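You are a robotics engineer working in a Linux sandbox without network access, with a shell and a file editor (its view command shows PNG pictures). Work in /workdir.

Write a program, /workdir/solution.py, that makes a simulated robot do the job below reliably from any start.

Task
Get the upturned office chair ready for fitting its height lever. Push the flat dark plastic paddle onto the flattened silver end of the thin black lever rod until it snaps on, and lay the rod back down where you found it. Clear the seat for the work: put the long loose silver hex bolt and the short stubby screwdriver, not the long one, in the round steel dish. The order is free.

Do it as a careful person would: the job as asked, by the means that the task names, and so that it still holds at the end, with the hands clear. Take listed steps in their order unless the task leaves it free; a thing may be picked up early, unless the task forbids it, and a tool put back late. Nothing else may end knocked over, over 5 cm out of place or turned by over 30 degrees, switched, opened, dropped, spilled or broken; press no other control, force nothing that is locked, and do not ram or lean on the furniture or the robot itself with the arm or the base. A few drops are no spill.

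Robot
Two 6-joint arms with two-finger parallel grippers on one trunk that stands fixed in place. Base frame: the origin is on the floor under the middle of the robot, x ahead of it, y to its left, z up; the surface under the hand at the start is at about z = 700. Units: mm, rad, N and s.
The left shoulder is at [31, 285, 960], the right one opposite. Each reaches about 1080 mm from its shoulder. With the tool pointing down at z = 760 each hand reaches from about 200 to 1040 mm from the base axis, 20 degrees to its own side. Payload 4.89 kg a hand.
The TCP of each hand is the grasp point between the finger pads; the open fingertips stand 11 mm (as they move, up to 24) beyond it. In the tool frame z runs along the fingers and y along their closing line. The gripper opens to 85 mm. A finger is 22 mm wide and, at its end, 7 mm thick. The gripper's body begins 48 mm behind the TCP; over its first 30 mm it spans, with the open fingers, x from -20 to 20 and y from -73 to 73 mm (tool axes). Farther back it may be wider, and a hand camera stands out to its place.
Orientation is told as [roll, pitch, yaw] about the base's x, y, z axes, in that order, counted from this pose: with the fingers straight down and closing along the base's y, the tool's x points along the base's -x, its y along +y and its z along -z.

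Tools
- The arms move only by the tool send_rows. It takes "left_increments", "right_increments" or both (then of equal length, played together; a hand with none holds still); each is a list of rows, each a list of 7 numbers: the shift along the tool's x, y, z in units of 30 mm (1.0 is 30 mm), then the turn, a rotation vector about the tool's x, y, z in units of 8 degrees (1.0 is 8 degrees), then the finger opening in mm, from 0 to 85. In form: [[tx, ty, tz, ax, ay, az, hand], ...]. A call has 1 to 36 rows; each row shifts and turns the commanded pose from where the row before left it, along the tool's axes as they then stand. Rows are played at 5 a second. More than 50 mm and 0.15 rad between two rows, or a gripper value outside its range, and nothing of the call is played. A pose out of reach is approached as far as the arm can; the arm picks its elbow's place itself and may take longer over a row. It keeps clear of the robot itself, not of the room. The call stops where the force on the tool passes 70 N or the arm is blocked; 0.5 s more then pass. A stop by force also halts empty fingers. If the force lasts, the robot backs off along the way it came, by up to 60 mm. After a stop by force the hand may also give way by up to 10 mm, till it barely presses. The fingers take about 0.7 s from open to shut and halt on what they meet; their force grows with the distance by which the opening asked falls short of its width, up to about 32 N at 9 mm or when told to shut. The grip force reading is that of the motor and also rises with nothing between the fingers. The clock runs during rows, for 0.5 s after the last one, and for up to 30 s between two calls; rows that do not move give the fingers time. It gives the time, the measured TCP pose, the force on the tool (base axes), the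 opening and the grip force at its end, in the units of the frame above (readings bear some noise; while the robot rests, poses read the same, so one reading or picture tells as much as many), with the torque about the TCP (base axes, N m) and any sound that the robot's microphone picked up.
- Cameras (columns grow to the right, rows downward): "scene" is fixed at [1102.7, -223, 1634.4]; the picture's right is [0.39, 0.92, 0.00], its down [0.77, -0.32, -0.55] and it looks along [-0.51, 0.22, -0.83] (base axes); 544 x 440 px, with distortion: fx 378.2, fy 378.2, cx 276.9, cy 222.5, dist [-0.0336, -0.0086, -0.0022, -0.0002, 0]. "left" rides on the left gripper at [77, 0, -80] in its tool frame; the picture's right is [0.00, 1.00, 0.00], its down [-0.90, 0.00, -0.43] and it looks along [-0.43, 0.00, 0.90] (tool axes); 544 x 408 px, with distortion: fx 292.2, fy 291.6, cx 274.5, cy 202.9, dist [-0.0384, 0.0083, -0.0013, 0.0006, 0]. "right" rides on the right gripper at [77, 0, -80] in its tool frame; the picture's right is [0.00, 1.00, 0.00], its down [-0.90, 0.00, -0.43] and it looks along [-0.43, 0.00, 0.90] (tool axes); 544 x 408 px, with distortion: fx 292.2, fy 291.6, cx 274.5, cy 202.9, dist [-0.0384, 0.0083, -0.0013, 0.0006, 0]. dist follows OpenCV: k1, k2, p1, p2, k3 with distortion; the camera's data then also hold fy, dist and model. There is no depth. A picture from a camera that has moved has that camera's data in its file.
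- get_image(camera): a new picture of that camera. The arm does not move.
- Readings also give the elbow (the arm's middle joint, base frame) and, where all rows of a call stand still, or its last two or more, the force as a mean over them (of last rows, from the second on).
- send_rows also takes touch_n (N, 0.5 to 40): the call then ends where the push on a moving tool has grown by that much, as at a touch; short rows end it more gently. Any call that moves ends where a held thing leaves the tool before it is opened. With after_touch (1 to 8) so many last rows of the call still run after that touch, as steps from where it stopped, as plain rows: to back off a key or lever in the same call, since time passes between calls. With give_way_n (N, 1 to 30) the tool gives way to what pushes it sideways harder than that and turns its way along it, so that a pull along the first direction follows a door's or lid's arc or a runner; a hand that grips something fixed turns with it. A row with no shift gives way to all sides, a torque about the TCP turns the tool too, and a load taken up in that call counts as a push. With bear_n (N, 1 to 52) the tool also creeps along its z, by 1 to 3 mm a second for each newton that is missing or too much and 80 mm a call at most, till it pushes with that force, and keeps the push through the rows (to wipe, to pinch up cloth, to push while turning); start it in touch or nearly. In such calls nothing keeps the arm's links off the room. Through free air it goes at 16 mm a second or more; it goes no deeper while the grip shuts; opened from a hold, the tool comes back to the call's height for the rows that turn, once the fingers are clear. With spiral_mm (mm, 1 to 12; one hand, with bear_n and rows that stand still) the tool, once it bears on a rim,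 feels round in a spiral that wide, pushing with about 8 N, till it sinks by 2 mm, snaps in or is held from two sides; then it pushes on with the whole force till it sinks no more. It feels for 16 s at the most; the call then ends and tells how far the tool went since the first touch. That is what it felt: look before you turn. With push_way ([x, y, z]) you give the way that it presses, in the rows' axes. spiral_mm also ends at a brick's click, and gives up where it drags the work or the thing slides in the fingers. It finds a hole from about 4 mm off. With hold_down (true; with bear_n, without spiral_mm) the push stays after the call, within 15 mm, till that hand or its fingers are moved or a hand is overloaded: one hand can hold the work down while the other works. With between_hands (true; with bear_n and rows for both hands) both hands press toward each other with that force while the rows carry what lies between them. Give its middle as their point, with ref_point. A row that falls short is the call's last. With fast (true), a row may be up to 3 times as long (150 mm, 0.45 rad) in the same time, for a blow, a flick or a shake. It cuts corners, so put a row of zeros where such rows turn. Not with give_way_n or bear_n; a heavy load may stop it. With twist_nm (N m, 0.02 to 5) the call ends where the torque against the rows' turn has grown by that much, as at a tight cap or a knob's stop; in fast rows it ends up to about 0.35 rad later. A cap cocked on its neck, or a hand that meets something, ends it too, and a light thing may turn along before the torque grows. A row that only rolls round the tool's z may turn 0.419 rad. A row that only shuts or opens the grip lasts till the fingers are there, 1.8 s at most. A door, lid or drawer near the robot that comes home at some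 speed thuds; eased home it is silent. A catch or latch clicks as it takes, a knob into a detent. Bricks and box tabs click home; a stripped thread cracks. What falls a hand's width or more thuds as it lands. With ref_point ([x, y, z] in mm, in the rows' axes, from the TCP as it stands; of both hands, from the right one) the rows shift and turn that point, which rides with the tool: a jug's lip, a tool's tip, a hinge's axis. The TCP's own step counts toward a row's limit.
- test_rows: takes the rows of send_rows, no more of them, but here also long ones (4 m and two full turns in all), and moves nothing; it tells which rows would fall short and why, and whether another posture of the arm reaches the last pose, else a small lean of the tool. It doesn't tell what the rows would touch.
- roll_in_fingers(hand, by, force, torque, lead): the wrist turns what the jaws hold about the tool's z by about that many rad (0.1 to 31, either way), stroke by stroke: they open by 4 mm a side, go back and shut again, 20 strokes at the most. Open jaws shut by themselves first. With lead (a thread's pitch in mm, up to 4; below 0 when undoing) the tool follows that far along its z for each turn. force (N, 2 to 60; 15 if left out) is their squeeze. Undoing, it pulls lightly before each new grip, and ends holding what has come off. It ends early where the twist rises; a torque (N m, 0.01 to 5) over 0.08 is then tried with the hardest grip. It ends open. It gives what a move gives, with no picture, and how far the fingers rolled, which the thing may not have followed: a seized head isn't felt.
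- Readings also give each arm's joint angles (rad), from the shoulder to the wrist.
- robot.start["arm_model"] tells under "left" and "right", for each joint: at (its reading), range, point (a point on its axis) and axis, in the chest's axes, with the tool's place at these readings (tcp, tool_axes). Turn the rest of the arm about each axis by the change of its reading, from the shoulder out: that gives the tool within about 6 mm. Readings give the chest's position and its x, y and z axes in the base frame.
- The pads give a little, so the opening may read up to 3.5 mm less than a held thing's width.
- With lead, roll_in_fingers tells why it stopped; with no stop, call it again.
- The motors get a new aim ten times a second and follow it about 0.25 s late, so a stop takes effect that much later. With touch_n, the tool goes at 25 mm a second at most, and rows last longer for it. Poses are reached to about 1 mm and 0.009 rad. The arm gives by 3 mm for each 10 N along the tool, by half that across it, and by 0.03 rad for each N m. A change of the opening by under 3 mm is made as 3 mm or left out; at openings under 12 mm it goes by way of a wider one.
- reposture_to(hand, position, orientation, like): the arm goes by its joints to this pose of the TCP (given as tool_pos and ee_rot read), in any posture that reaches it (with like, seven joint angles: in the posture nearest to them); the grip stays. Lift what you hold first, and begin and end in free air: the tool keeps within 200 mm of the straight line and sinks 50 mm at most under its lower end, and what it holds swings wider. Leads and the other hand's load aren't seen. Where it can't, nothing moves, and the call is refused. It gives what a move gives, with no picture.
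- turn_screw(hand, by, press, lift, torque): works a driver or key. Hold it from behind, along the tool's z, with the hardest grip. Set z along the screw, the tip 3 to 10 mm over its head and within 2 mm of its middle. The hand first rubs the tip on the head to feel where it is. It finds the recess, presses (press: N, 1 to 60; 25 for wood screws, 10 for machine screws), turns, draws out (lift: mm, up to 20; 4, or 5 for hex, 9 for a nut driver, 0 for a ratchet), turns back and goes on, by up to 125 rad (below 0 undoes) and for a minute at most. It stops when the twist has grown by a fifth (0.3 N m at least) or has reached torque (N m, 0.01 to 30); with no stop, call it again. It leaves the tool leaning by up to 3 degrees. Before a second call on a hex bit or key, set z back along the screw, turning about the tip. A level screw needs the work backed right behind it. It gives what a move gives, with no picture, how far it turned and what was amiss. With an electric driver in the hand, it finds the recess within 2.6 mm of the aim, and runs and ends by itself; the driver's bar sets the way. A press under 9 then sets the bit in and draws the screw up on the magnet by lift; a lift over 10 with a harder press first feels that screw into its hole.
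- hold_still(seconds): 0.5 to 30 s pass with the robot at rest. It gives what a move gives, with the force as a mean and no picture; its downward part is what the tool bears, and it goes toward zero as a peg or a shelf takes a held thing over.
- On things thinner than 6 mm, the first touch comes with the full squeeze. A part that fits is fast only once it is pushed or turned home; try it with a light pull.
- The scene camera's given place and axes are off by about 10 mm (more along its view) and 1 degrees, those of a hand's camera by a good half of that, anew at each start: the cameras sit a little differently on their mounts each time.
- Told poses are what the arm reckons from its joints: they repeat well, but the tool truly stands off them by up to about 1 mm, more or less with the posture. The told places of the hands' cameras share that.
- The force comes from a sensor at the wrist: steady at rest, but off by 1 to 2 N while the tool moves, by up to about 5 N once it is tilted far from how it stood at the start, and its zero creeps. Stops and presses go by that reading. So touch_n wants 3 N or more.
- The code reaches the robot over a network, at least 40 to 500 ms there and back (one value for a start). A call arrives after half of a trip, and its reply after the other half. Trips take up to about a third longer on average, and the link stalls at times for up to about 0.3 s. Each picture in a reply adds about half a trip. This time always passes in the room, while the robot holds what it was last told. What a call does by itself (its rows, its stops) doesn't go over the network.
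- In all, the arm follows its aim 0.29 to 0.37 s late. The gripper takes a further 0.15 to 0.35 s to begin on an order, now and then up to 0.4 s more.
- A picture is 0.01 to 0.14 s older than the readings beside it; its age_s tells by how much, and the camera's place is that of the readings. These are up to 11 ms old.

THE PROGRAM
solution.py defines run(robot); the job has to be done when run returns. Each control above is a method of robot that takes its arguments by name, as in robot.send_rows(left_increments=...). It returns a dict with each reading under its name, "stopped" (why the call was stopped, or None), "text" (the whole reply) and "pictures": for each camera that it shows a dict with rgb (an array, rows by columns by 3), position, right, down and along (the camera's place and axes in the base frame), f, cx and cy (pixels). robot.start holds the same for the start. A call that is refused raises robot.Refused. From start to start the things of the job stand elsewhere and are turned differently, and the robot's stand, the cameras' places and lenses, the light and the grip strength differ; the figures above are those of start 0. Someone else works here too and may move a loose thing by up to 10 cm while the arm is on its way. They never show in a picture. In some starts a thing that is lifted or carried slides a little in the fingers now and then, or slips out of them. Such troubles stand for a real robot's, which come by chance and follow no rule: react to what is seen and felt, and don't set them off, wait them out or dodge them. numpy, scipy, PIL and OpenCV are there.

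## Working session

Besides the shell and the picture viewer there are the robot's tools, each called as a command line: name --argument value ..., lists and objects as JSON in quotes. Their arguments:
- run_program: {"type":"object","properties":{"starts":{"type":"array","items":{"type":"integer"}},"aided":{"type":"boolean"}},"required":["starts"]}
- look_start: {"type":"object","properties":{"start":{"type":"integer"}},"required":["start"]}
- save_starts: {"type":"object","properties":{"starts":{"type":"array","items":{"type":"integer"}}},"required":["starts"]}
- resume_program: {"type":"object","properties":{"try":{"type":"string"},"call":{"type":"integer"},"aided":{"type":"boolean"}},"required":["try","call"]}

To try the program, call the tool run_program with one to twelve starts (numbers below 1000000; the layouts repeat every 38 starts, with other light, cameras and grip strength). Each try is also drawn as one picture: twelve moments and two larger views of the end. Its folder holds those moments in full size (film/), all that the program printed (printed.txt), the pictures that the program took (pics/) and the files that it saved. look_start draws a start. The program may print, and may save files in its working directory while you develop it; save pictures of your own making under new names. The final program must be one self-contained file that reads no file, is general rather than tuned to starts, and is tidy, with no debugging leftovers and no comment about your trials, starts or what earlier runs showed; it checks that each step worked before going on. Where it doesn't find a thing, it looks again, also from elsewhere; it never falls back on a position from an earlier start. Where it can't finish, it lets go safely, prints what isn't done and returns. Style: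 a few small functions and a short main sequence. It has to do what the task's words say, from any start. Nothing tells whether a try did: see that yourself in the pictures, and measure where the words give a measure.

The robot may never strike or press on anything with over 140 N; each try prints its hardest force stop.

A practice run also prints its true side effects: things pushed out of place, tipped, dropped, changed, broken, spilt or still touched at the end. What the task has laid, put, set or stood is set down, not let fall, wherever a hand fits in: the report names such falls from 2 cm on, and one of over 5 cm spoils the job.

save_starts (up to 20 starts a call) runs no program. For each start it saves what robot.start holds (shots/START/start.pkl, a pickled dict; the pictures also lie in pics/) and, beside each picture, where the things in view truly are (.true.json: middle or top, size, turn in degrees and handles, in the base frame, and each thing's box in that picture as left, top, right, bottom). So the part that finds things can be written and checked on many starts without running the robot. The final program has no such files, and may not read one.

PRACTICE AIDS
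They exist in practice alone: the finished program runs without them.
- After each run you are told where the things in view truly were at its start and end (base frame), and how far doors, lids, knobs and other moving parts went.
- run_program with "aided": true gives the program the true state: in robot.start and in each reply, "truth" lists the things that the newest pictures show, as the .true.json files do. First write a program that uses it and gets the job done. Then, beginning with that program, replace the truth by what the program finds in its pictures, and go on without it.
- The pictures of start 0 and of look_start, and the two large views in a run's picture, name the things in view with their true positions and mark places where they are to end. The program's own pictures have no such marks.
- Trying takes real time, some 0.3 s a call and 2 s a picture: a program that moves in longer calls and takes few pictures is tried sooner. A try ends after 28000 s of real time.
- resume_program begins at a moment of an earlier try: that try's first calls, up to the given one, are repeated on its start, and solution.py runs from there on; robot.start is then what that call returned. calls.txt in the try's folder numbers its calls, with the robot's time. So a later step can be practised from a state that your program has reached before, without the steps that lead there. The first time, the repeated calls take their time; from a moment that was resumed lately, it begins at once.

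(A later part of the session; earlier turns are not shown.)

```bash
cd /workdir && ls && wc -l src/*.py && cat dev/build.sh && cat src/h_task.py
```

```text
dev
pics
runs
shots
solution.py
src
start0
v
  149 src/a_base.py
  220 src/b_view.py
  122 src/c_looks.py
  131 src/d_room.py
  213 src/e_body.py
  112 src/f_find.py
  181 src/g_grasp.py
  378 src/h_task.py
 1506 total
#!/bin/bash
cd /workdir; if [ "$1" = dbg ]; then cat src/*.py $2 dev/debug.py > solution.py; else cat src/*.py > solution.py; fi; python3 -m py_compile solution.py; rm -rf __pycache__; wc -l solution.py


# ---------------------------------------------------------------- clearing the seat

OVER_DISH = 42.     # how far above the dish's floor a thing clears the rim


def berth(body, grasp):
    """The best tool pose for setting a gripped thing down in the dish, or None."""
    dish, arm = body.room.things['dish'], body.arms[grasp.hand]
    yaws, easing, along, across = grid(range(-180, 180, 15), (0, .3, .6, 1), (-10, 0, 10), (0, -16, 16, -32, 32))
    slope = np.cross(grasp.axes[:, 2], -UP)
    frames = turn('z', yaws) @ Rotation.from_rotvec(np.outer(easing, slope)).as_matrix() @ grasp.axes
    balls = carried(np.r_[grasp.load, finger_balls(grasp.hold.width)], np.zeros((len(yaws), 3)), frames)
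    middle = frames @ (([0, 0, grasp.hold.up] - grasp.tcp) @ grasp.axes)
    tcps = dish.point + np.einsum('nij,nj->ni', turn('z', yaws), np.c_[along, across, 0 * yaws]) - middle
    tcps[:, 2] = DISH_FLOOR - (balls[..., 2] - balls[..., 3]).min(1)
    drop = tcps[:, 2] + middle[:, 2] - DISH_FLOOR - grasp.hold.up
    room = np.minimum.reduce([body.clearance(grasp.hand, arm.postures(tcps + up * UP, frames), grasp.hold.width + 14,
                                             grasp.load, alone=True, give=GIVE, ignore=grasp.name)
                              for up in (0, 25, OVER_DISH)])
    empty = all(dish.apart(body.room.things.get(name, (0, 0))) > 70 for name in FOR_THE_DISH)
    costs = (tightness(room) + np.where(drop < 13, 3 * np.maximum(drop, 0), np.inf)
             + empty * 0.8 * (32 - np.abs(across)) + 0.3 * effort(body.posture(grasp.hand), arm.postures(tcps, frames)))
    best = np.argmin(costs)
    return (tcps[best], frames[best]) if np.isfinite(costs[best]) else None


def find_dish(body):
    """Where the dish stands now. What lies in it moves with it."""
    things = body.room.things
    before, dish = things.get('dish'), find(body, 'dish')
    for name, place in things.items():
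        if before and place.z == DISH_FLOOR:
            things[name] = place._replace(x=place.x + dish.x - before.x, y=place.y + dish.y - before.y)
    return dish


def grasp_for_dish(body, name):
    """The best grasp with which a thing can be set in the dish. One that no hand can take is drawn out."""
    for grasp in grasps(body, name, body.room.things[name])[:60]:
        if berth(body, grasp):
            return grasp
    if not nudge(body, name):
        rake_in(body, name)
    raise Trouble(f'the {name} lay where no hand could take it')


def carry_to_dish(body, grasp):
    """Take a thing to the dish and set it down there."""
    name, hand, confirmed = grasp.name, grasp.hand, False
    pick_up(body, grasp)
    for _ in range(4):
        dish, pose = body.room.things['dish'], berth(body, grasp)
        if pose is None or not body.reach_pose(hand, pose[0] + OVER_DISH * UP, pose[1]):
            raise Trouble(f'no clear way to the dish with the {name}')
        seen = sight(body.room, [body.look(hand)], 'dish', dish.point, 120)
        in_place = confirmed or (seen.score > 0.4 * LOOKS['dish'].sure and seen.apart(dish) < 10)
        if in_place and set_down(body, hand, pose[0]):
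            return
        confirmed = find_dish(body).apart(dish) < 8
    raise Trouble(f'the {name} does not come to rest in the dish')


def into_dish(body, name):
    """See to it that a loose thing lies in the dish. One that has fallen into it is set down again."""
    find_dish(body)
    if find(body, name).z != DISH_FLOOR or name not in body.laid:
        carry_to_dish(body, grasp_for_dish(body, name))
        if find(body, name).z != DISH_FLOOR:
            raise Trouble(f'the {name} is not in the dish')


# ---------------------------------------------------------------- fitting the paddle

ROD_TIP = np.array([-136., 0., 2.6])        # on the rod as it lies, sloping down to its blade
ROD_SLOPE = 2.3
MOUTH = np.array([38.5, 0., 7.])            # of the paddle's socket
SOCKET = 41.                                # how deep the blade goes in
WAITING = -25.                              # the depth at which the paddle waits before the tip
PUSHES = (22., 25., 28.)


def fitting_pose(grasp, site, depth=0.):
    """A hand's pose with the rod level and its tip at the site, or with the paddle pushed so deep onto it."""
    if grasp.name == 'rod':
        level = turn('y', ROD_SLOPE)
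        tcp, axes = level @ (grasp.tcp - ROD_TIP), level @ grasp.axes
    else:
        tcp, axes = grasp.tcp - MOUTH + [depth, 0, 0], grasp.axes
    return site.world(tcp), turn('z', site.yaw) @ axes


def fitting_sites(home):
    """Places for the rod's tip above the clutter and near the rod's own place, with their costs."""
    along, across, up, swing = grid((30, 70), (-60, 0, 60), (45, 70), (0, -20, 20, -45, 45, -70, 70))
    sites = [Place(*point, home.yaw + yaw) for point, yaw in zip(home.world(np.c_[along, across, up]), swing)]
    return sites, 0.05 * (along + across) + 0.3 * (up + np.abs(swing))


def stances(body, grasp, poses, load=NO_LOAD):
    """The balls of an arm at these tool poses, and the room that it has there with what it holds."""
    postures = body.arms[grasp.hand].postures(*map(np.array, zip(*poses)))
    links, own, _ = body.balls(grasp.hand, postures, grasp.hold.opening, load)
    room = body.clearance(grasp.hand, postures, grasp.hold.opening, grasp.load, alone=True, ignore=grasp.name)
    return np.concatenate([links, own], 1), room


def plan_fitting(body, rod, paddle):
    """A grasp for the rod, one for the paddle, and a site over the bench at which both arms have room."""
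    sites, site_costs = fitting_sites(body.found.get('rod', rod))
    holders, pushers = [], []
    for grasp in grasps(body, 'rod', rod, range(-30, 31, 10), [0], [0]):
        poses = [fitting_pose(grasp, site) for site in sites]
        holders.append((grasp, *stances(body, grasp, poses), stances(body, grasp, poses, grasp.load)[0]))
    for grasp in grasps(body, 'paddle', paddle, range(-30, 31, 10), [0], [0]):
        tcp, axes = grasp.tool(paddle)
        pushing, room = stances(body, grasp, [fitting_pose(grasp, site, SOCKET) for site in sites])
        room = np.minimum(room, stances(body, grasp, [fitting_pose(grasp, site, WAITING) for site in sites])[1])
        picking = stances(body, grasp, [(tcp - back * axes[:, 2], axes) for back in (0, grasp.hover)])[0]
        pushers.append((grasp, pushing, room, np.concatenate(picking)))
    best, plan = np.inf, None
    for (first, holding, room, loaded), (second, pushing, other_room, picking) in itertools.product(holders, pushers):
        costs = first.cost + second.cost + site_costs + tightness(np.minimum(room, other_room))
        if first.hand != second.hand and costs.min() < best:
            costs += tightness(np.minimum(between(holding, pushing), between(loaded, picking)) - 15)
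            if costs.min() < best:
                best, plan = costs.min(), (first, second, sites[costs.argmin()])
    if plan is None:
        raise Trouble('there is no room to fit the paddle')
    return plan


def depth_on_blade(rod, paddle):
    """How deep the blade sits in the paddle as they lie; None if they lie apart."""
    depth, aside, _ = rod.local(paddle.world(MOUTH)) - ROD_TIP
    return depth if 5 < depth < SOCKET + 10 and abs(aside) < 8 and abs(wrap(paddle.yaw - rod.yaw)) < 12 else None


def bring(body, grasp, site):
    """Pick up the rod or the paddle and hold it ready at the site."""
    pick_up(body, grasp)
    require(body, grasp, body.reach_pose(grasp.hand, *fitting_pose(grasp, site, WAITING)), 'cannot be brought there')


def push_home(body, grasp, site, start):
    """Feel the paddle onto the blade from a depth on, and push it home; tell whether it was heard to snap."""
    hand, way = grasp.hand, turn('z', site.yaw)[:, 0]
    mouth_on_tip = fitting_pose(grasp, site)[0]
    body.slide(hand, *fitting_pose(grasp, site, start), step=6., touch_n=TOUCH)
    body.slide(hand, mouth_on_tip + (SOCKET + 10) * way, step=1.8, touch_n=TOUCH / 1.5)
    for push in PUSHES:
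        depth = (body.pose(hand)[0] - mouth_on_tip) @ way
        lost = not all(map(body.bears, HANDS))
        if 'snap' in body.now['text'] or lost or depth > SOCKET + 8 or (push > PUSHES[0] and depth < 15):
            break
        body.slide(hand, body.pose(hand)[0] - 2 * way)
        body.play(hand, *([part] * 10 for part in body.aim[hand]),
                  bear_n=push, spiral_mm=4, push_way=(way @ body.aim[hand][1]).tolist())
        body.aim = {hand: body.pose(hand) for hand in HANDS}
    return 'snap' in body.now['text']


def holds_fast(body, hand, way):
    """Ease off the push, then try the joint with a light pull."""
    for _ in range(12):
        body.slide(hand, body.aim[hand][0] - 1.2 * way)
        pull = (np.array(body.now[hand + '_force']) - body.now[other(hand) + '_force']) @ way / 2
        if 'pop' in body.now['text']:
            return False
        if pull > 4:
            body.slide(hand, body.aim[hand][0] + 2.4 * way)
            return True
    return False


def draw_off(body, grasp, site):
    """Draw the paddle off the blade. If the rod has left its hand it may hang in the paddle, which then stays here."""
    hand, way = grasp.hand, turn('z', site.yaw)[:, 0]
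    if not body.bears(other(hand)):
        body.refuge[hand] = under_load(body, hand)
    else:
        tcp = body.pose(hand)[0]
        body.slide(hand, tcp + way * dot(fitting_pose(grasp, site, WAITING)[0] - tcp, way), step=3.)


def fit_paddle(body):
    """Hold the rod in one hand and push the paddle onto it with the other; tell which hand keeps the lever."""
    rod, paddle = find(body, 'rod'), find(body, 'paddle')
    first, second, site = plan_fitting(body, rod, paddle)
    bring(body, first, site)
    if depth := depth_on_blade(rod, paddle):
        on_rod = Place(*site.world([depth, 0, 0] - MOUTH), site.yaw)
        hover(body, second, on_rod)
        grip(body, second, on_rod)
    else:
        bring(body, second, site)
    check_hold(body, first)
    body.refuge[first.hand] = under_load(body, first.hand)
    snapped = push_home(body, second, site, depth or -8)
    if not holds_fast(body, second.hand, turn('z', site.yaw)[:, 0]):
        draw_off(body, second, site)
        raise Trouble('the paddle did not go on')
    let_go(body, second.hand)
    del body.room.things['paddle']
    body.park(second.hand)
    if not (snapped or depth):
        raise Trouble('the paddle was not heard to snap on')
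    body.held[first.hand] = first._replace(name='lever')
    return first.hand


def take_home(body, lever, home):
    """Move the lever from where it lies to the rod's own place."""
    for grasp in grasps(body, 'lever', lever, rolls=[0], skews=[0]):
        there = body.arms[grasp.hand].postures(*grasp.tool(home))
        if body.clearance(grasp.hand, there, grasp.hold.opening, alone=True, give=GIVE, ignore='lever') > 0:
            pick_up(body, grasp)
            return lay(body, grasp.hand, home)
    raise Trouble('no hand can take the lever to its place')


def lies_at(place, home):
    return place.apart(home) < 10 and abs(wrap(place.yaw - home.yaw)) < 8


def make_lever(body):
    """See to it that the paddle is on the rod, and that the rod lies where it was found."""
    if 'lever' not in body.room.things:
        lay(body, fit_paddle(body), body.found['rod'])
    if not lies_at(lever := find(body, 'lever'), home := body.found['rod']):
        take_home(body, lever, home)
        if not lies_at(find(body, 'lever'), home):
            raise Trouble('the lever does not lie where the rod was found')


# ---------------------------------------------------------------- drawing out a thing that no hand can take

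RAKE_EDGE = np.array([FITTED - 38.5, 0., 1.])       # the paddle's outer end, on the lever
HANDY = 1000.                                       # how near to a shoulder a thing is easy to take
ALOFT = 70.                                         # how far above the ground a stroke begins and ends


def pulls(body, name, place, bearings=range(-180, 180, 15)):
    """The best few bearings and lengths by which to draw a thing nearer over free ground, with their costs."""
    bearings, lengths = grid(bearings, (40, 70, 100, 130))
    ways = turn('z', bearings)[:, :, 0]
    stages = [placed(SHAPES[name], place) + np.c_[ways * far[:, None], 0 * far][:, None]
              for far in (0 * lengths, lengths / 2, lengths, lengths + 35)]
    now, midway, there = (body.room.clearance(balls, give=GIVE, ignore=name) for balls in stages[:3])
    free = (body.room.levels(stages[3][..., :3]) == place.z).all(1) & (midway > np.minimum(now, 3))
    far = np.min([np.linalg.norm(stages[2][..., :3].mean(1) - arm.base, axis=1) for arm in body.arms.values()], 0)
    costs = np.maximum(far - HANDY, 0) + 0.1 * (lengths - midway) + np.where(free, 0, np.inf) + tightness(there - 8)
    best = np.argsort(costs)[:12]
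    return bearings[best], lengths[best], costs[best]


def sweep(body, hand, name, tcp, axes, stroke, sink):
    """Feel down to a pose, press on by so much or back off, and make the stroke that draws a thing along."""
    if not body.reach_pose(hand, tcp + ALOFT * UP, axes):
        raise Trouble(f'no clear way to the {name}')
    body.slide(hand, tcp - 12 * UP, step=1.5, touch_n=TOUCH / 2)
    body.slide(hand, body.aim[hand][0] - sink * UP)
    body.slide(hand, body.aim[hand][0] + stroke, step=4., touch_n=TOUCH + max(sink, 0))
    place = body.room.things[name]
    body.room.things[name] = Place(*place.point + stroke - 15 * unit(stroke), place.yaw)
    body.slide(hand, body.aim[hand][0] + ALOFT * UP - 10 * unit(stroke), step=8.)


def nudge(body, name):
    """Press the shut fingertips on a thing and draw it lengthwise into the open; False if no hand can do that."""
    place = body.room.things[name]
    bearings, lengths, pull_costs = pulls(body, name, place, place.yaw + np.array([-12, 12, 168, 192]))
    way = turn('z', bearings[0])[:, 0]
    spot, ahead, yaws, leans = grid(range(len(SHAPES[name])), (0, 3, 6), range(-180, 180, 15), (-6, -3, 0, 3, 6))
    balls, axes = placed(SHAPES[name], place)[spot.astype(int)], tool_axes(yaws, leans)
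    tcps = balls[:, :3] + balls[:, 3:] * UP + np.outer(ahead, way) - finger_reach(0) * axes[:, :, 2]
    room = [np.minimum.reduce([body.clearance(hand, body.arms[hand].postures(tcps + shift, axes), 0., NO_LOAD,
                                              alone=True, give=GIVE, ignore=name)
                               for shift in (ALOFT * UP, 0, lengths[0] * way)]) for hand in HANDS]
    costs = pull_costs[0] + tightness(np.array(room) + 2) + 2 * np.abs(leans) + 2 * ahead
    side, i = np.unravel_index(costs.argmin(), costs.shape)
    if np.isinf(costs[side, i]):
        return False
    body.set_fingers(HANDS[side], 0)
    sweep(body, HANDS[side], name, tcps[i], axes[i], lengths[0] * way, 5)
    return True


def plan_raking(body, name, place):
    """A grasp for the lever, the tool's pose with the paddle slanting down behind a thing, and the stroke."""
    choice, behind, dips = grid(range(12), (25, 35, 50, 65), (50, 60, 70, 80))
    bearings, lengths, pull_costs = (part[choice.astype(int)] for part in pulls(body, name, place))
    ways, slants = turn('z', bearings)[:, :, 0], turn('z', bearings) @ turn('y', -dips) @ turn('x', 180)
    edges = place.world([HOLDS[name][0].along, 0, 5]) - behind[:, None] * ways
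    strokes = (lengths[:, None] + 15) * ways
    best, plan = np.inf, None
    for grasp in grasps(body, 'lever', body.room.things['lever'], range(-60, 61, 15), [0], [0]):
        tcps, axes = edges + slants @ (grasp.tcp - RAKE_EDGE), slants @ grasp.axes
        room = np.minimum.reduce([body.clearance(grasp.hand, body.arms[grasp.hand].postures(tcps + shift, axes),
                                                 grasp.hold.width, grasp.load, alone=True, give=GIVE, ignore=ignore)
                                  for shift, ignore in ((ALOFT * UP, 'lever'), (0, 'lever'), (strokes, name))])
        costs = grasp.cost + pull_costs + tightness(room) + 0.2 * behind + 2 * (80 - dips)
        if costs[i := costs.argmin()] < best:
            best, plan = costs[i], (grasp, tcps[i], axes[i], strokes[i])
    if plan is None:
        raise Stuck(f'the {name} lies out of reach')
    return plan


def rake_in(body, name):
    """Draw a thing nearer with the finished lever, and lay the lever back."""
    make_lever(body)
    grasp, *course = plan_raking(body, name, find(body, name))
    pick_up(body, grasp)
    sweep(body, grasp.hand, name, *course, -3.5)
    lay(body, grasp.hand, body.found['rod'])


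# ---------------------------------------------------------------- the job

TRIES = 10


def empty_hand(body, hand):
    """Lay a hand's load down at its refuge, or beside that, or else on whatever is under it; open the fingers."""
    for aside in (0, -60, 60):
        if body.bears(hand):
            refuge = body.refuge[hand]
            with contextlib.suppress(Trouble):
                lay(body, hand, Place(*refuge.world([0, aside, 0]), refuge.yaw))
    if body.bears(hand):
        body.slide(hand, np.r_[body.pose(hand)[0][:2], BENCH], step=3., touch_n=TOUCH)
    if body.opening[hand] < 85:
        let_go(body, hand)


def recover(body):
    """After a mishap: let things come to rest, and empty the hands, the one that bears the rod last."""
    body.call('hold_still', seconds=1.)
    for hand in sorted(HANDS, key=lambda hand: body.bears(hand) and 1 + (body.held[hand].name == 'rod')):
        empty_hand(body, hand)


def attempt(body, step, *arguments):
    """Try a step once; tell what went wrong, if anything."""
    try:
        step(body, *arguments)
    except Trouble as trouble:
        print(f'Trouble: {trouble}.')
        with contextlib.suppress(Trouble):
            recover(body)
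        return trouble
    return None


def persist(body, step, *arguments):
    """Try a step until it works; tell whether it did."""
    dead_ends = 0
    for _ in range(TRIES):
        trouble = attempt(body, step, *arguments)
        dead_ends += isinstance(trouble, Stuck)
        if trouble is None or dead_ends > 1:
            break
    return trouble is None


def run(robot):
    body = Body(robot)
    jobs = {'the bolt in the dish': (into_dish, 'bolt'), 'the stubby screwdriver in the dish': (into_dish, 'stubby'),
            'the paddle on the rod, and the rod in its place': (make_lever,)}
    undone = list(jobs)
    if persist(body, survey):
        for _ in range(2):
            undone = [job for job in jobs if not persist(body, *jobs[job])]
    for hand in HANDS:
        attempt(body, Body.park, hand)
    print('Not done: ' + '; '.join(undone) if undone else 'Done.')
```

```bash
cd /workdir && cat src/a_base.py src/e_body.py
```

```text
"""Fit the paddle to the height lever and clear the bolt and the stubby screwdriver into the dish.

Lengths are in mm and forces in N. Angles are in degrees, except for the arms' joints.
"""
import contextlib
import functools
import itertools
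from collections import Counter, namedtuple

import cv2
import numpy as np
from scipy import ndimage
from scipy.optimize import least_squares
from scipy.spatial import ConvexHull
from scipy.spatial.transform import Rotation

HANDS = ('left', 'right')
FOR_THE_DISH = ('bolt', 'stubby')
UP = np.array([0., 0., 1.])
DOWN = np.diag([-1., 1., -1.])      # the tool's axes with the fingers straight down
BENCH = 700.                        # height of the bench top
SEAT = BENCH + 70                   # height of the seat's upturned underside
DISH_FLOOR = BENCH + 14


class Trouble(Exception):
    """A step did not work."""


class Stuck(Trouble):
    """A thing is nowhere to be seen, or cannot be got at."""


# ---------------------------------------------------------------- geometry

def turn(axis, degrees):
    """Rotation matrices about one base axis."""
    return Rotation.from_rotvec(np.multiply.outer(degrees, np.eye(3)['xyz'.index(axis)]), degrees=True).as_matrix()


def unit(v):
    return v / np.linalg.norm(v, axis=-1, keepdims=True)


def dot(a, b):
    return np.sum(a * b, axis=-1)


def wrap(degrees):
    return (degrees + 180) % 360 - 180


def grid(*choices):
    """Every combination of the choices, as one array for each."""
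    return np.array(list(itertools.product(*choices)), float).T


class Place(namedtuple('Place', 'x y z yaw score', defaults=[0.])):
    """Where a thing lies: its middle on the surface that bears it, and its heading."""

    @property
    def point(self):
        return np.array([self.x, self.y, self.z])

    def world(self, points):
        return np.asarray(points, float) @ turn('z', self.yaw).T + self.point

    def local(self, points):
        return (points - self.point) @ turn('z', self.yaw)

    def apart(self, spot):
        return float(np.hypot(self.x - spot[0], self.y - spot[1]))


# ---------------------------------------------------------------- the arms as chains of balls

def finger_reach(gap):
    """How far the fingertips stand beyond the TCP."""
    return np.sqrt(57.5 ** 2 - (gap / 2 - 5.5) ** 2) - 33


def finger_balls(gap):
    """Balls (x, y, z, radius) in the tool frame that fill the fingers and their linkage."""
    tip, y = finger_reach(gap), gap / 2
    balls = [(x, y + 3.5, tip - back, 3.5) for x in (-7.5, 0, 7.5) for back in (3.5, 11)]
    balls += [(x, y + 6, tip - back, 7) for x in (-5, 5) for back in (21, 32)]
    balls += [(x, y + 18, tip - 49, 15) for x in (-6, 6)]
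    balls += [(0, y / 2 + 42, -54, 19), (0, y / 2 + 12, -52, 21), (0, 56, -76, 20)]
    return np.array(balls + [(x, -y, z, r) for x, y, z, r in balls])


PALM_BALLS = np.array([(0, 0, -95, 44), (0, 0, -135, 46), (55, 0, -108, 22), (82, 0, -92, 30)], float)


class Arm:
    """Inverse kinematics of one arm, elbow up.

    A posture is seven numbers: the TCP, the way the fingers point, and the last joint's angle.
    Straight lines between postures never run that joint past its stops.
    """
    UPPER, FORE, OFFSET, WRIST, HAND = 425., 392., 134., 100., 242.

    def __init__(self, name, start):
        model = start['arm_model'][name]
        self.side = 1 if name == 'right' else -1
        self.base = np.array(start['chest position']) + model['point'][0]
        self.roll_limit = model['range'][6][1] - 0.06

    def solve(self, tcp, along):
        """The links' balls, the tool's x with the last joint at zero, and the elbow's bend (0 if out of reach)."""
        hub = tcp - self.HAND * along
        rel = hub - self.base
        span = np.maximum(np.hypot(rel[:, 0], rel[:, 1]), self.OFFSET + 1)
        bearing = np.arctan2(rel[:, 1], rel[:, 0]) - self.side * np.arcsin(self.OFFSET / span)
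        out = np.stack([np.cos(bearing), np.sin(bearing), 0 * bearing], -1)
        inward = self.side * np.cross(UP, out)
        ahead = self.side * unit(np.cross(along, inward))
        wrist = hub - self.WRIST * ahead - self.OFFSET * inward
        far, high = dot(wrist - self.base, out), wrist[:, 2] - self.base[2]
        bend = np.arccos(np.clip((far ** 2 + high ** 2 - self.UPPER ** 2 - self.FORE ** 2)
                                 / (2 * self.UPPER * self.FORE), -1, 1))
        rise = np.arctan2(high, far) + np.arctan2(self.FORE * np.sin(bend), self.UPPER + self.FORE * np.cos(bend))
        elbow = self.base + self.UPPER * (np.cos(rise)[:, None] * out + np.sin(rise)[:, None] * UP)
        links = [(self.base + 138 * inward, elbow + 138 * inward, 6, 66), (elbow + 70 * inward, elbow, 2, 68),
                 (elbow + 7 * inward, wrist + 7 * inward, 9, 52), (wrist - 13 * inward, wrist + 110 * inward, 4, 51),
                 (hub - 112 * ahead, hub, 4, 51), (hub - 22 * along, hub + 70 * along, 3, 51)]
        balls = [np.c_[a + t * (b - a), np.full(len(a), r)] for a, b, n, r in links for t in np.linspace(0, 1, n)]
        usable = (bend < 2.75) & (np.abs(dot(along, inward)) < 0.9) & (dot(ahead, out) > -0.2)
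        return np.stack(balls, 1), -ahead, bend * usable

    def postures(self, tcp, axes):
        """The postures for tool poses."""
        tcp, axes = np.reshape(tcp, (-1, 3)), np.reshape(axes, (-1, 3, 3))
        along = axes[:, :, 2]
        zero = self.solve(tcp, along)[1]
        return np.c_[tcp, along, np.arctan2(dot(np.cross(zero, axes[:, :, 0]), along), dot(zero, axes[:, :, 0]))]

    def unfold(self, postures):
        """The tool's axes, the links' balls and the elbow's bend (0 where the arm cannot stand so)."""
        along, roll = unit(postures[:, 3:6]), postures[:, 6:]
        links, zero, bend = self.solve(postures[:, :3], along)
        x = np.cos(roll) * zero + np.sin(roll) * np.cross(along, zero)
        return np.stack([x, np.cross(along, x), along], -1), links, bend * (np.abs(roll[:, 0]) < self.roll_limit)


def carried(balls, tcp, axes):
    """Balls given in the tool frame, in the base frame for each tool pose."""
    centres = tcp[:, None] + balls[:, :3] @ np.swapaxes(axes, 1, 2)
    return np.concatenate([centres, np.broadcast_to(balls[:, 3:], centres.shape[:2] + (1,))], -1)


# ---------------------------------------------------------------- moving the hands

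CAMERA = np.array([77., 0., -80.])      # in the tool frame
NO_LOAD = np.zeros((0, 4))
STRETCHED = 0.3                         # the least bend of an elbow
EMPTY = 1.5                             # fingers closer than this hold nothing
CLUTTER = BENCH + 35                    # small things on the bench stay below this height


def other(hand):
    return HANDS[hand == 'left']


def tool_axes(yaw, lean=0.):
    """Fingers down, then leaning away from the camera's side; at no yaw the camera is toward the robot."""
    return turn('z', yaw) @ turn('y', -np.asarray(lean, float)) @ DOWN


def effort(a, b):
    """How many rows of a move lie between postures."""
    change = np.abs(b - a)
    return np.maximum(np.linalg.norm(change[..., :3], axis=-1) / 32,
                      (np.linalg.norm(change[..., 3:6], axis=-1) * 1.2 + change[..., 6]) / 0.12)


def spread_along(corners, density=1.):
    """Postures at even steps along straight lines, without the first."""
    return np.concatenate([np.linspace(a, b, int(effort(a, b) * density) + 2)[1:]
                           for a, b in zip(corners, corners[1:])])


class Body:
    """The robot, with what it holds and what it knows of the room."""

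    def __init__(self, robot):
        self.robot, self.now, self.room = robot, robot.start, Room()
        self.arms = {hand: Arm(hand, robot.start) for hand in HANDS}
        self.aim = {hand: self.pose(hand) for hand in HANDS}
        self.opening = {hand: 85. for hand in HANDS}
        self.held = {hand: None for hand in HANDS}      # the grasp on what each hand holds
        self.refuge = {}                                # where each hand lays its load down after a mishap
        self.found = {}                                 # where things were first picked up
        self.misses = Counter()                         # grasps that failed, by thing
        self.laid = set()                               # the things that were set down, not dropped
        self.mount = {hand: np.zeros(6) for hand in HANDS}
        self.random = np.random.default_rng(0)

    def pose(self, hand):
        axes = Rotation.from_euler('xyz', self.now[hand + '_ee_rot']).as_matrix() @ DOWN
        return np.array(self.now[hand + '_tool_pos'], float), axes

    def posture(self, hand):
        return self.arms[hand].postures(*self.pose(hand))[0]

    def gap(self, hand):
        return self.now[hand + '_finger_gap']

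    def bears(self, hand):
        return bool(self.held[hand]) and self.gap(hand) > EMPTY

    def balls(self, hand, postures, gap=None, load=None):
        """The links' balls, the balls of the palm, the fingers and their load, and the elbow's bend."""
        axes, links, bend = self.arms[hand].unfold(postures)
        fingers = finger_balls(self.gap(hand) if gap is None else gap)
        if load is None:
            load = self.held[hand].load if self.held[hand] else NO_LOAD
        own = np.concatenate([PALM_BALLS, fingers, load])
        return links, carried(own, postures[:, :3], axes), bend

    def clearance(self, hand, postures, gap=None, load=None, alone=False, floor=BENCH, **fingers):
        """How much room the arm has in each posture; below zero where it would touch or cannot reach."""
        links, own, bend = self.balls(hand, postures, gap, load)
        palm, rest = np.split(own, [len(PALM_BALLS)], 1)
        gaps = [self.room.clearance(links[:, 6:], floor) - 4, self.room.clearance(palm, floor) - 4,
                self.room.clearance(rest, floor, **fingers), between(own, links[:, :15]) - 10,
                np.where(bend > STRETCHED, 1000., -1000.)]
        if not alone:
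            neighbour = np.concatenate(self.balls(other(hand), self.posture(other(hand))[None])[:2], 1)[0]
            gaps.append(between(np.concatenate([links, own], 1), neighbour) - 15)
        return np.minimum.reduce(gaps)

    def call(self, tool, **arguments):
        try:
            self.now = getattr(self.robot, tool)(**arguments)
        except self.robot.Refused as refusal:
            self.aim = {hand: self.pose(hand) for hand in HANDS}
            raise Trouble(f'the robot refused a call: {refusal}') from refusal
        for hand in HANDS:
            if np.linalg.norm(self.aim[hand][0] - self.pose(hand)[0]) > 2.5:
                self.aim[hand] = self.pose(hand)
        return self.now

    def rows(self, hand, tcps, axes, step=45.):
        """Rows that lead the tool through these poses, each with the pose at which it ends."""
        rows, (before, stance) = [], self.aim[hand]
        for tcp, frame in zip(tcps, axes):
            spin = Rotation.from_matrix(stance.T @ frame).as_rotvec()
            count = int(max(np.linalg.norm(tcp - before) / step, np.linalg.norm(spin) / 0.14)) + 1
            shift, small_turn = (tcp - before) / count, Rotation.from_rotvec(spin / count).as_matrix()
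            for _ in range(count):
                row = np.r_[shift @ stance / 30, np.degrees(spin / count) / 8, self.opening[hand]]
                before, stance = before + shift, stance @ small_turn
                rows.append((row.tolist(), (before, stance)))
        return rows

    def play(self, hand, tcps, axes, step=45., **options):
        """Send the tool through these poses; tell why it stopped, if it did."""
        rows = self.rows(hand, tcps, axes, step)
        for first in range(0, len(rows), 36):
            batch, poses = zip(*rows[first:first + 36])
            self.aim[hand] = poses[-1]
            reply = self.call('send_rows', **{hand + '_increments': list(batch)}, **options)
            if reply['stopped'] or 'out of reach' in reply['text']:
                self.aim[hand] = self.pose(hand)
                return reply['stopped'] or 'out of reach'
        return None

    def slide(self, hand, tcp, axes=None, step=15., **options):
        """Move the tool in a straight line; tell why it stopped, if it did."""
        return self.play(hand, [tcp], [self.aim[hand][1] if axes is None else axes], step, **options)

    def set_fingers(self, hand, opening):
        self.opening[hand] = float(opening)
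        self.play(hand, *([part] * 3 for part in self.aim[hand]))

    def route(self, hand, goal):
        """The corners of a clear way to a posture, or None."""
        start = self.posture(hand)
        own = self.balls(hand, np.array([start, goal]))[1]
        needed = min(12, *self.clearance(hand, np.array([start, goal])) - 2)
        floor = min(CLUTTER, np.min(own[..., 2] - own[..., 3]) - needed - 8)

        def is_clear(corners):
            return all(self.clearance(hand, spread_along(corners, density), floor=floor).min() >= max(needed, -30)
                       for density in (0.25, 1.5))

        if is_clear([start, goal]):
            return [start, goal]
        for boldness in (1, 1.5, 2):
            shares = np.sort(self.random.uniform(-0.3, 1.3, (600, 2, 1)), 1).clip(0, 1)
            aside = self.random.uniform([-260, -200, -60, -.5, -.5, 0, -.6], [60, 200, 200, .5, .5, 0, .6], (600, 2, 7))
            aside[:300, 1] = aside[:300, 0]
            vias = start + shares * (goal - start) + self.random.uniform(0.1, boldness, (600, 1, 1)) * aside
            vias = vias[self.clearance(hand, vias.reshape(-1, 7), floor=floor).reshape(-1, 2).min(1) > needed]
            lengths = effort(start, vias[:, 0]) + effort(vias[:, 0], vias[:, 1]) + effort(vias[:, 1], goal)
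            for pair in vias[np.argsort(lengths)[:120]]:
                if is_clear([start, *pair, goal]):
                    return [start, *pair, goal]
        return None

    def go(self, hand, goal, corners=None):
        """Take the hand to a posture by a clear way."""
        corners = corners or self.route(hand, goal)
        if corners is None:
            raise Trouble(f'no clear way for the {hand} hand')
        path = spread_along(corners, 1.6 if self.held[hand] else 1)
        stopped = self.play(hand, path[:, :3], self.arms[hand].unfold(path)[0])
        if stopped or np.linalg.norm(self.pose(hand)[0] - goal[:3]) > 8:
            raise Trouble(f'the {hand} hand did not arrive: {stopped}')

    def park(self, hand):
        """Draw the hand back to its own side, high above the bench."""
        arm = self.arms[hand]
        goal = arm.postures(arm.base + [320, -40 * arm.side, 220], DOWN)[0]
        if effort(self.posture(hand), goal) > 1:
            self.go(hand, goal)

    def look(self, camera):
        """A new picture, with the robot's own parts and the chair's uprights masked out."""
        picture = self.robot.get_image(camera=camera)['pictures'][camera]
        blockers = [self.room.screens()]
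        for hand in HANDS:
            links, own, _ = self.balls(hand, self.posture(hand)[None])
            blockers += [links[0], own[0] + [0, 0, 0, 2]]
        return View(picture, self.mount.get(camera, np.zeros(6)), np.concatenate(blockers))

    def viewpoints(self, hand, target, distance, slant=0., bearing=None):
        """Postures that show the target from about this distance, slant and bearing, with their costs."""
        yaws, slants, ranges = grid(range(-180, 180, 15), range(-60, 61, 10), (distance, 0.8 * distance))
        axes = tool_axes(yaws, slants - 18)
        gaze = tool_axes(yaws, slants)[:, :, 2]
        postures = self.arms[hand].postures(target - ranges[:, None] * gaze - axes @ CAMERA, axes)
        costs = np.abs(np.abs(slants) - slant) + 0.2 * (distance - ranges) + 0.4 * effort(self.posture(hand), postures)
        if bearing is not None:
            costs += 0.5 * np.abs(wrap(yaws - bearing))
        clear = self.clearance(hand, postures, floor=CLUTTER, alone=True) > 15
        if self.room.chair:
            rays = target - np.linspace(30, distance, 12)[:, None, None] * gaze
            costs += 3 * np.maximum(25 - off_chair(self.room.chair, rays, 0).min(0), 0)
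        return postures[clear], costs[clear]

    def look_at(self, target, distance, hands=HANDS, **wishes):
        """Take a picture of a spot with the hand that gets the best view of it; None if neither can."""
        options = [(cost, hand, posture) for hand in hands
                   for posture, cost in zip(*self.viewpoints(hand, np.asarray(target, float), distance, **wishes))]
        for _, hand, posture in sorted(options, key=lambda option: option[0])[:6]:
            if self.reach(hand, posture):
                return self.look(hand)
        return None

    def reach(self, hand, goal):
        """Go to a posture, having parked the other hand unless it holds something; False if no way leads there."""
        if not self.held[other(hand)]:
            self.park(other(hand))
        corners = self.route(hand, goal) if self.clearance(hand, goal[None])[0] > 0 else None
        if corners:
            self.go(hand, goal, corners)
        return bool(corners)

    def reach_pose(self, hand, tcp, axes):
        return self.reach(hand, self.arms[hand].postures(tcp, axes)[0])
```

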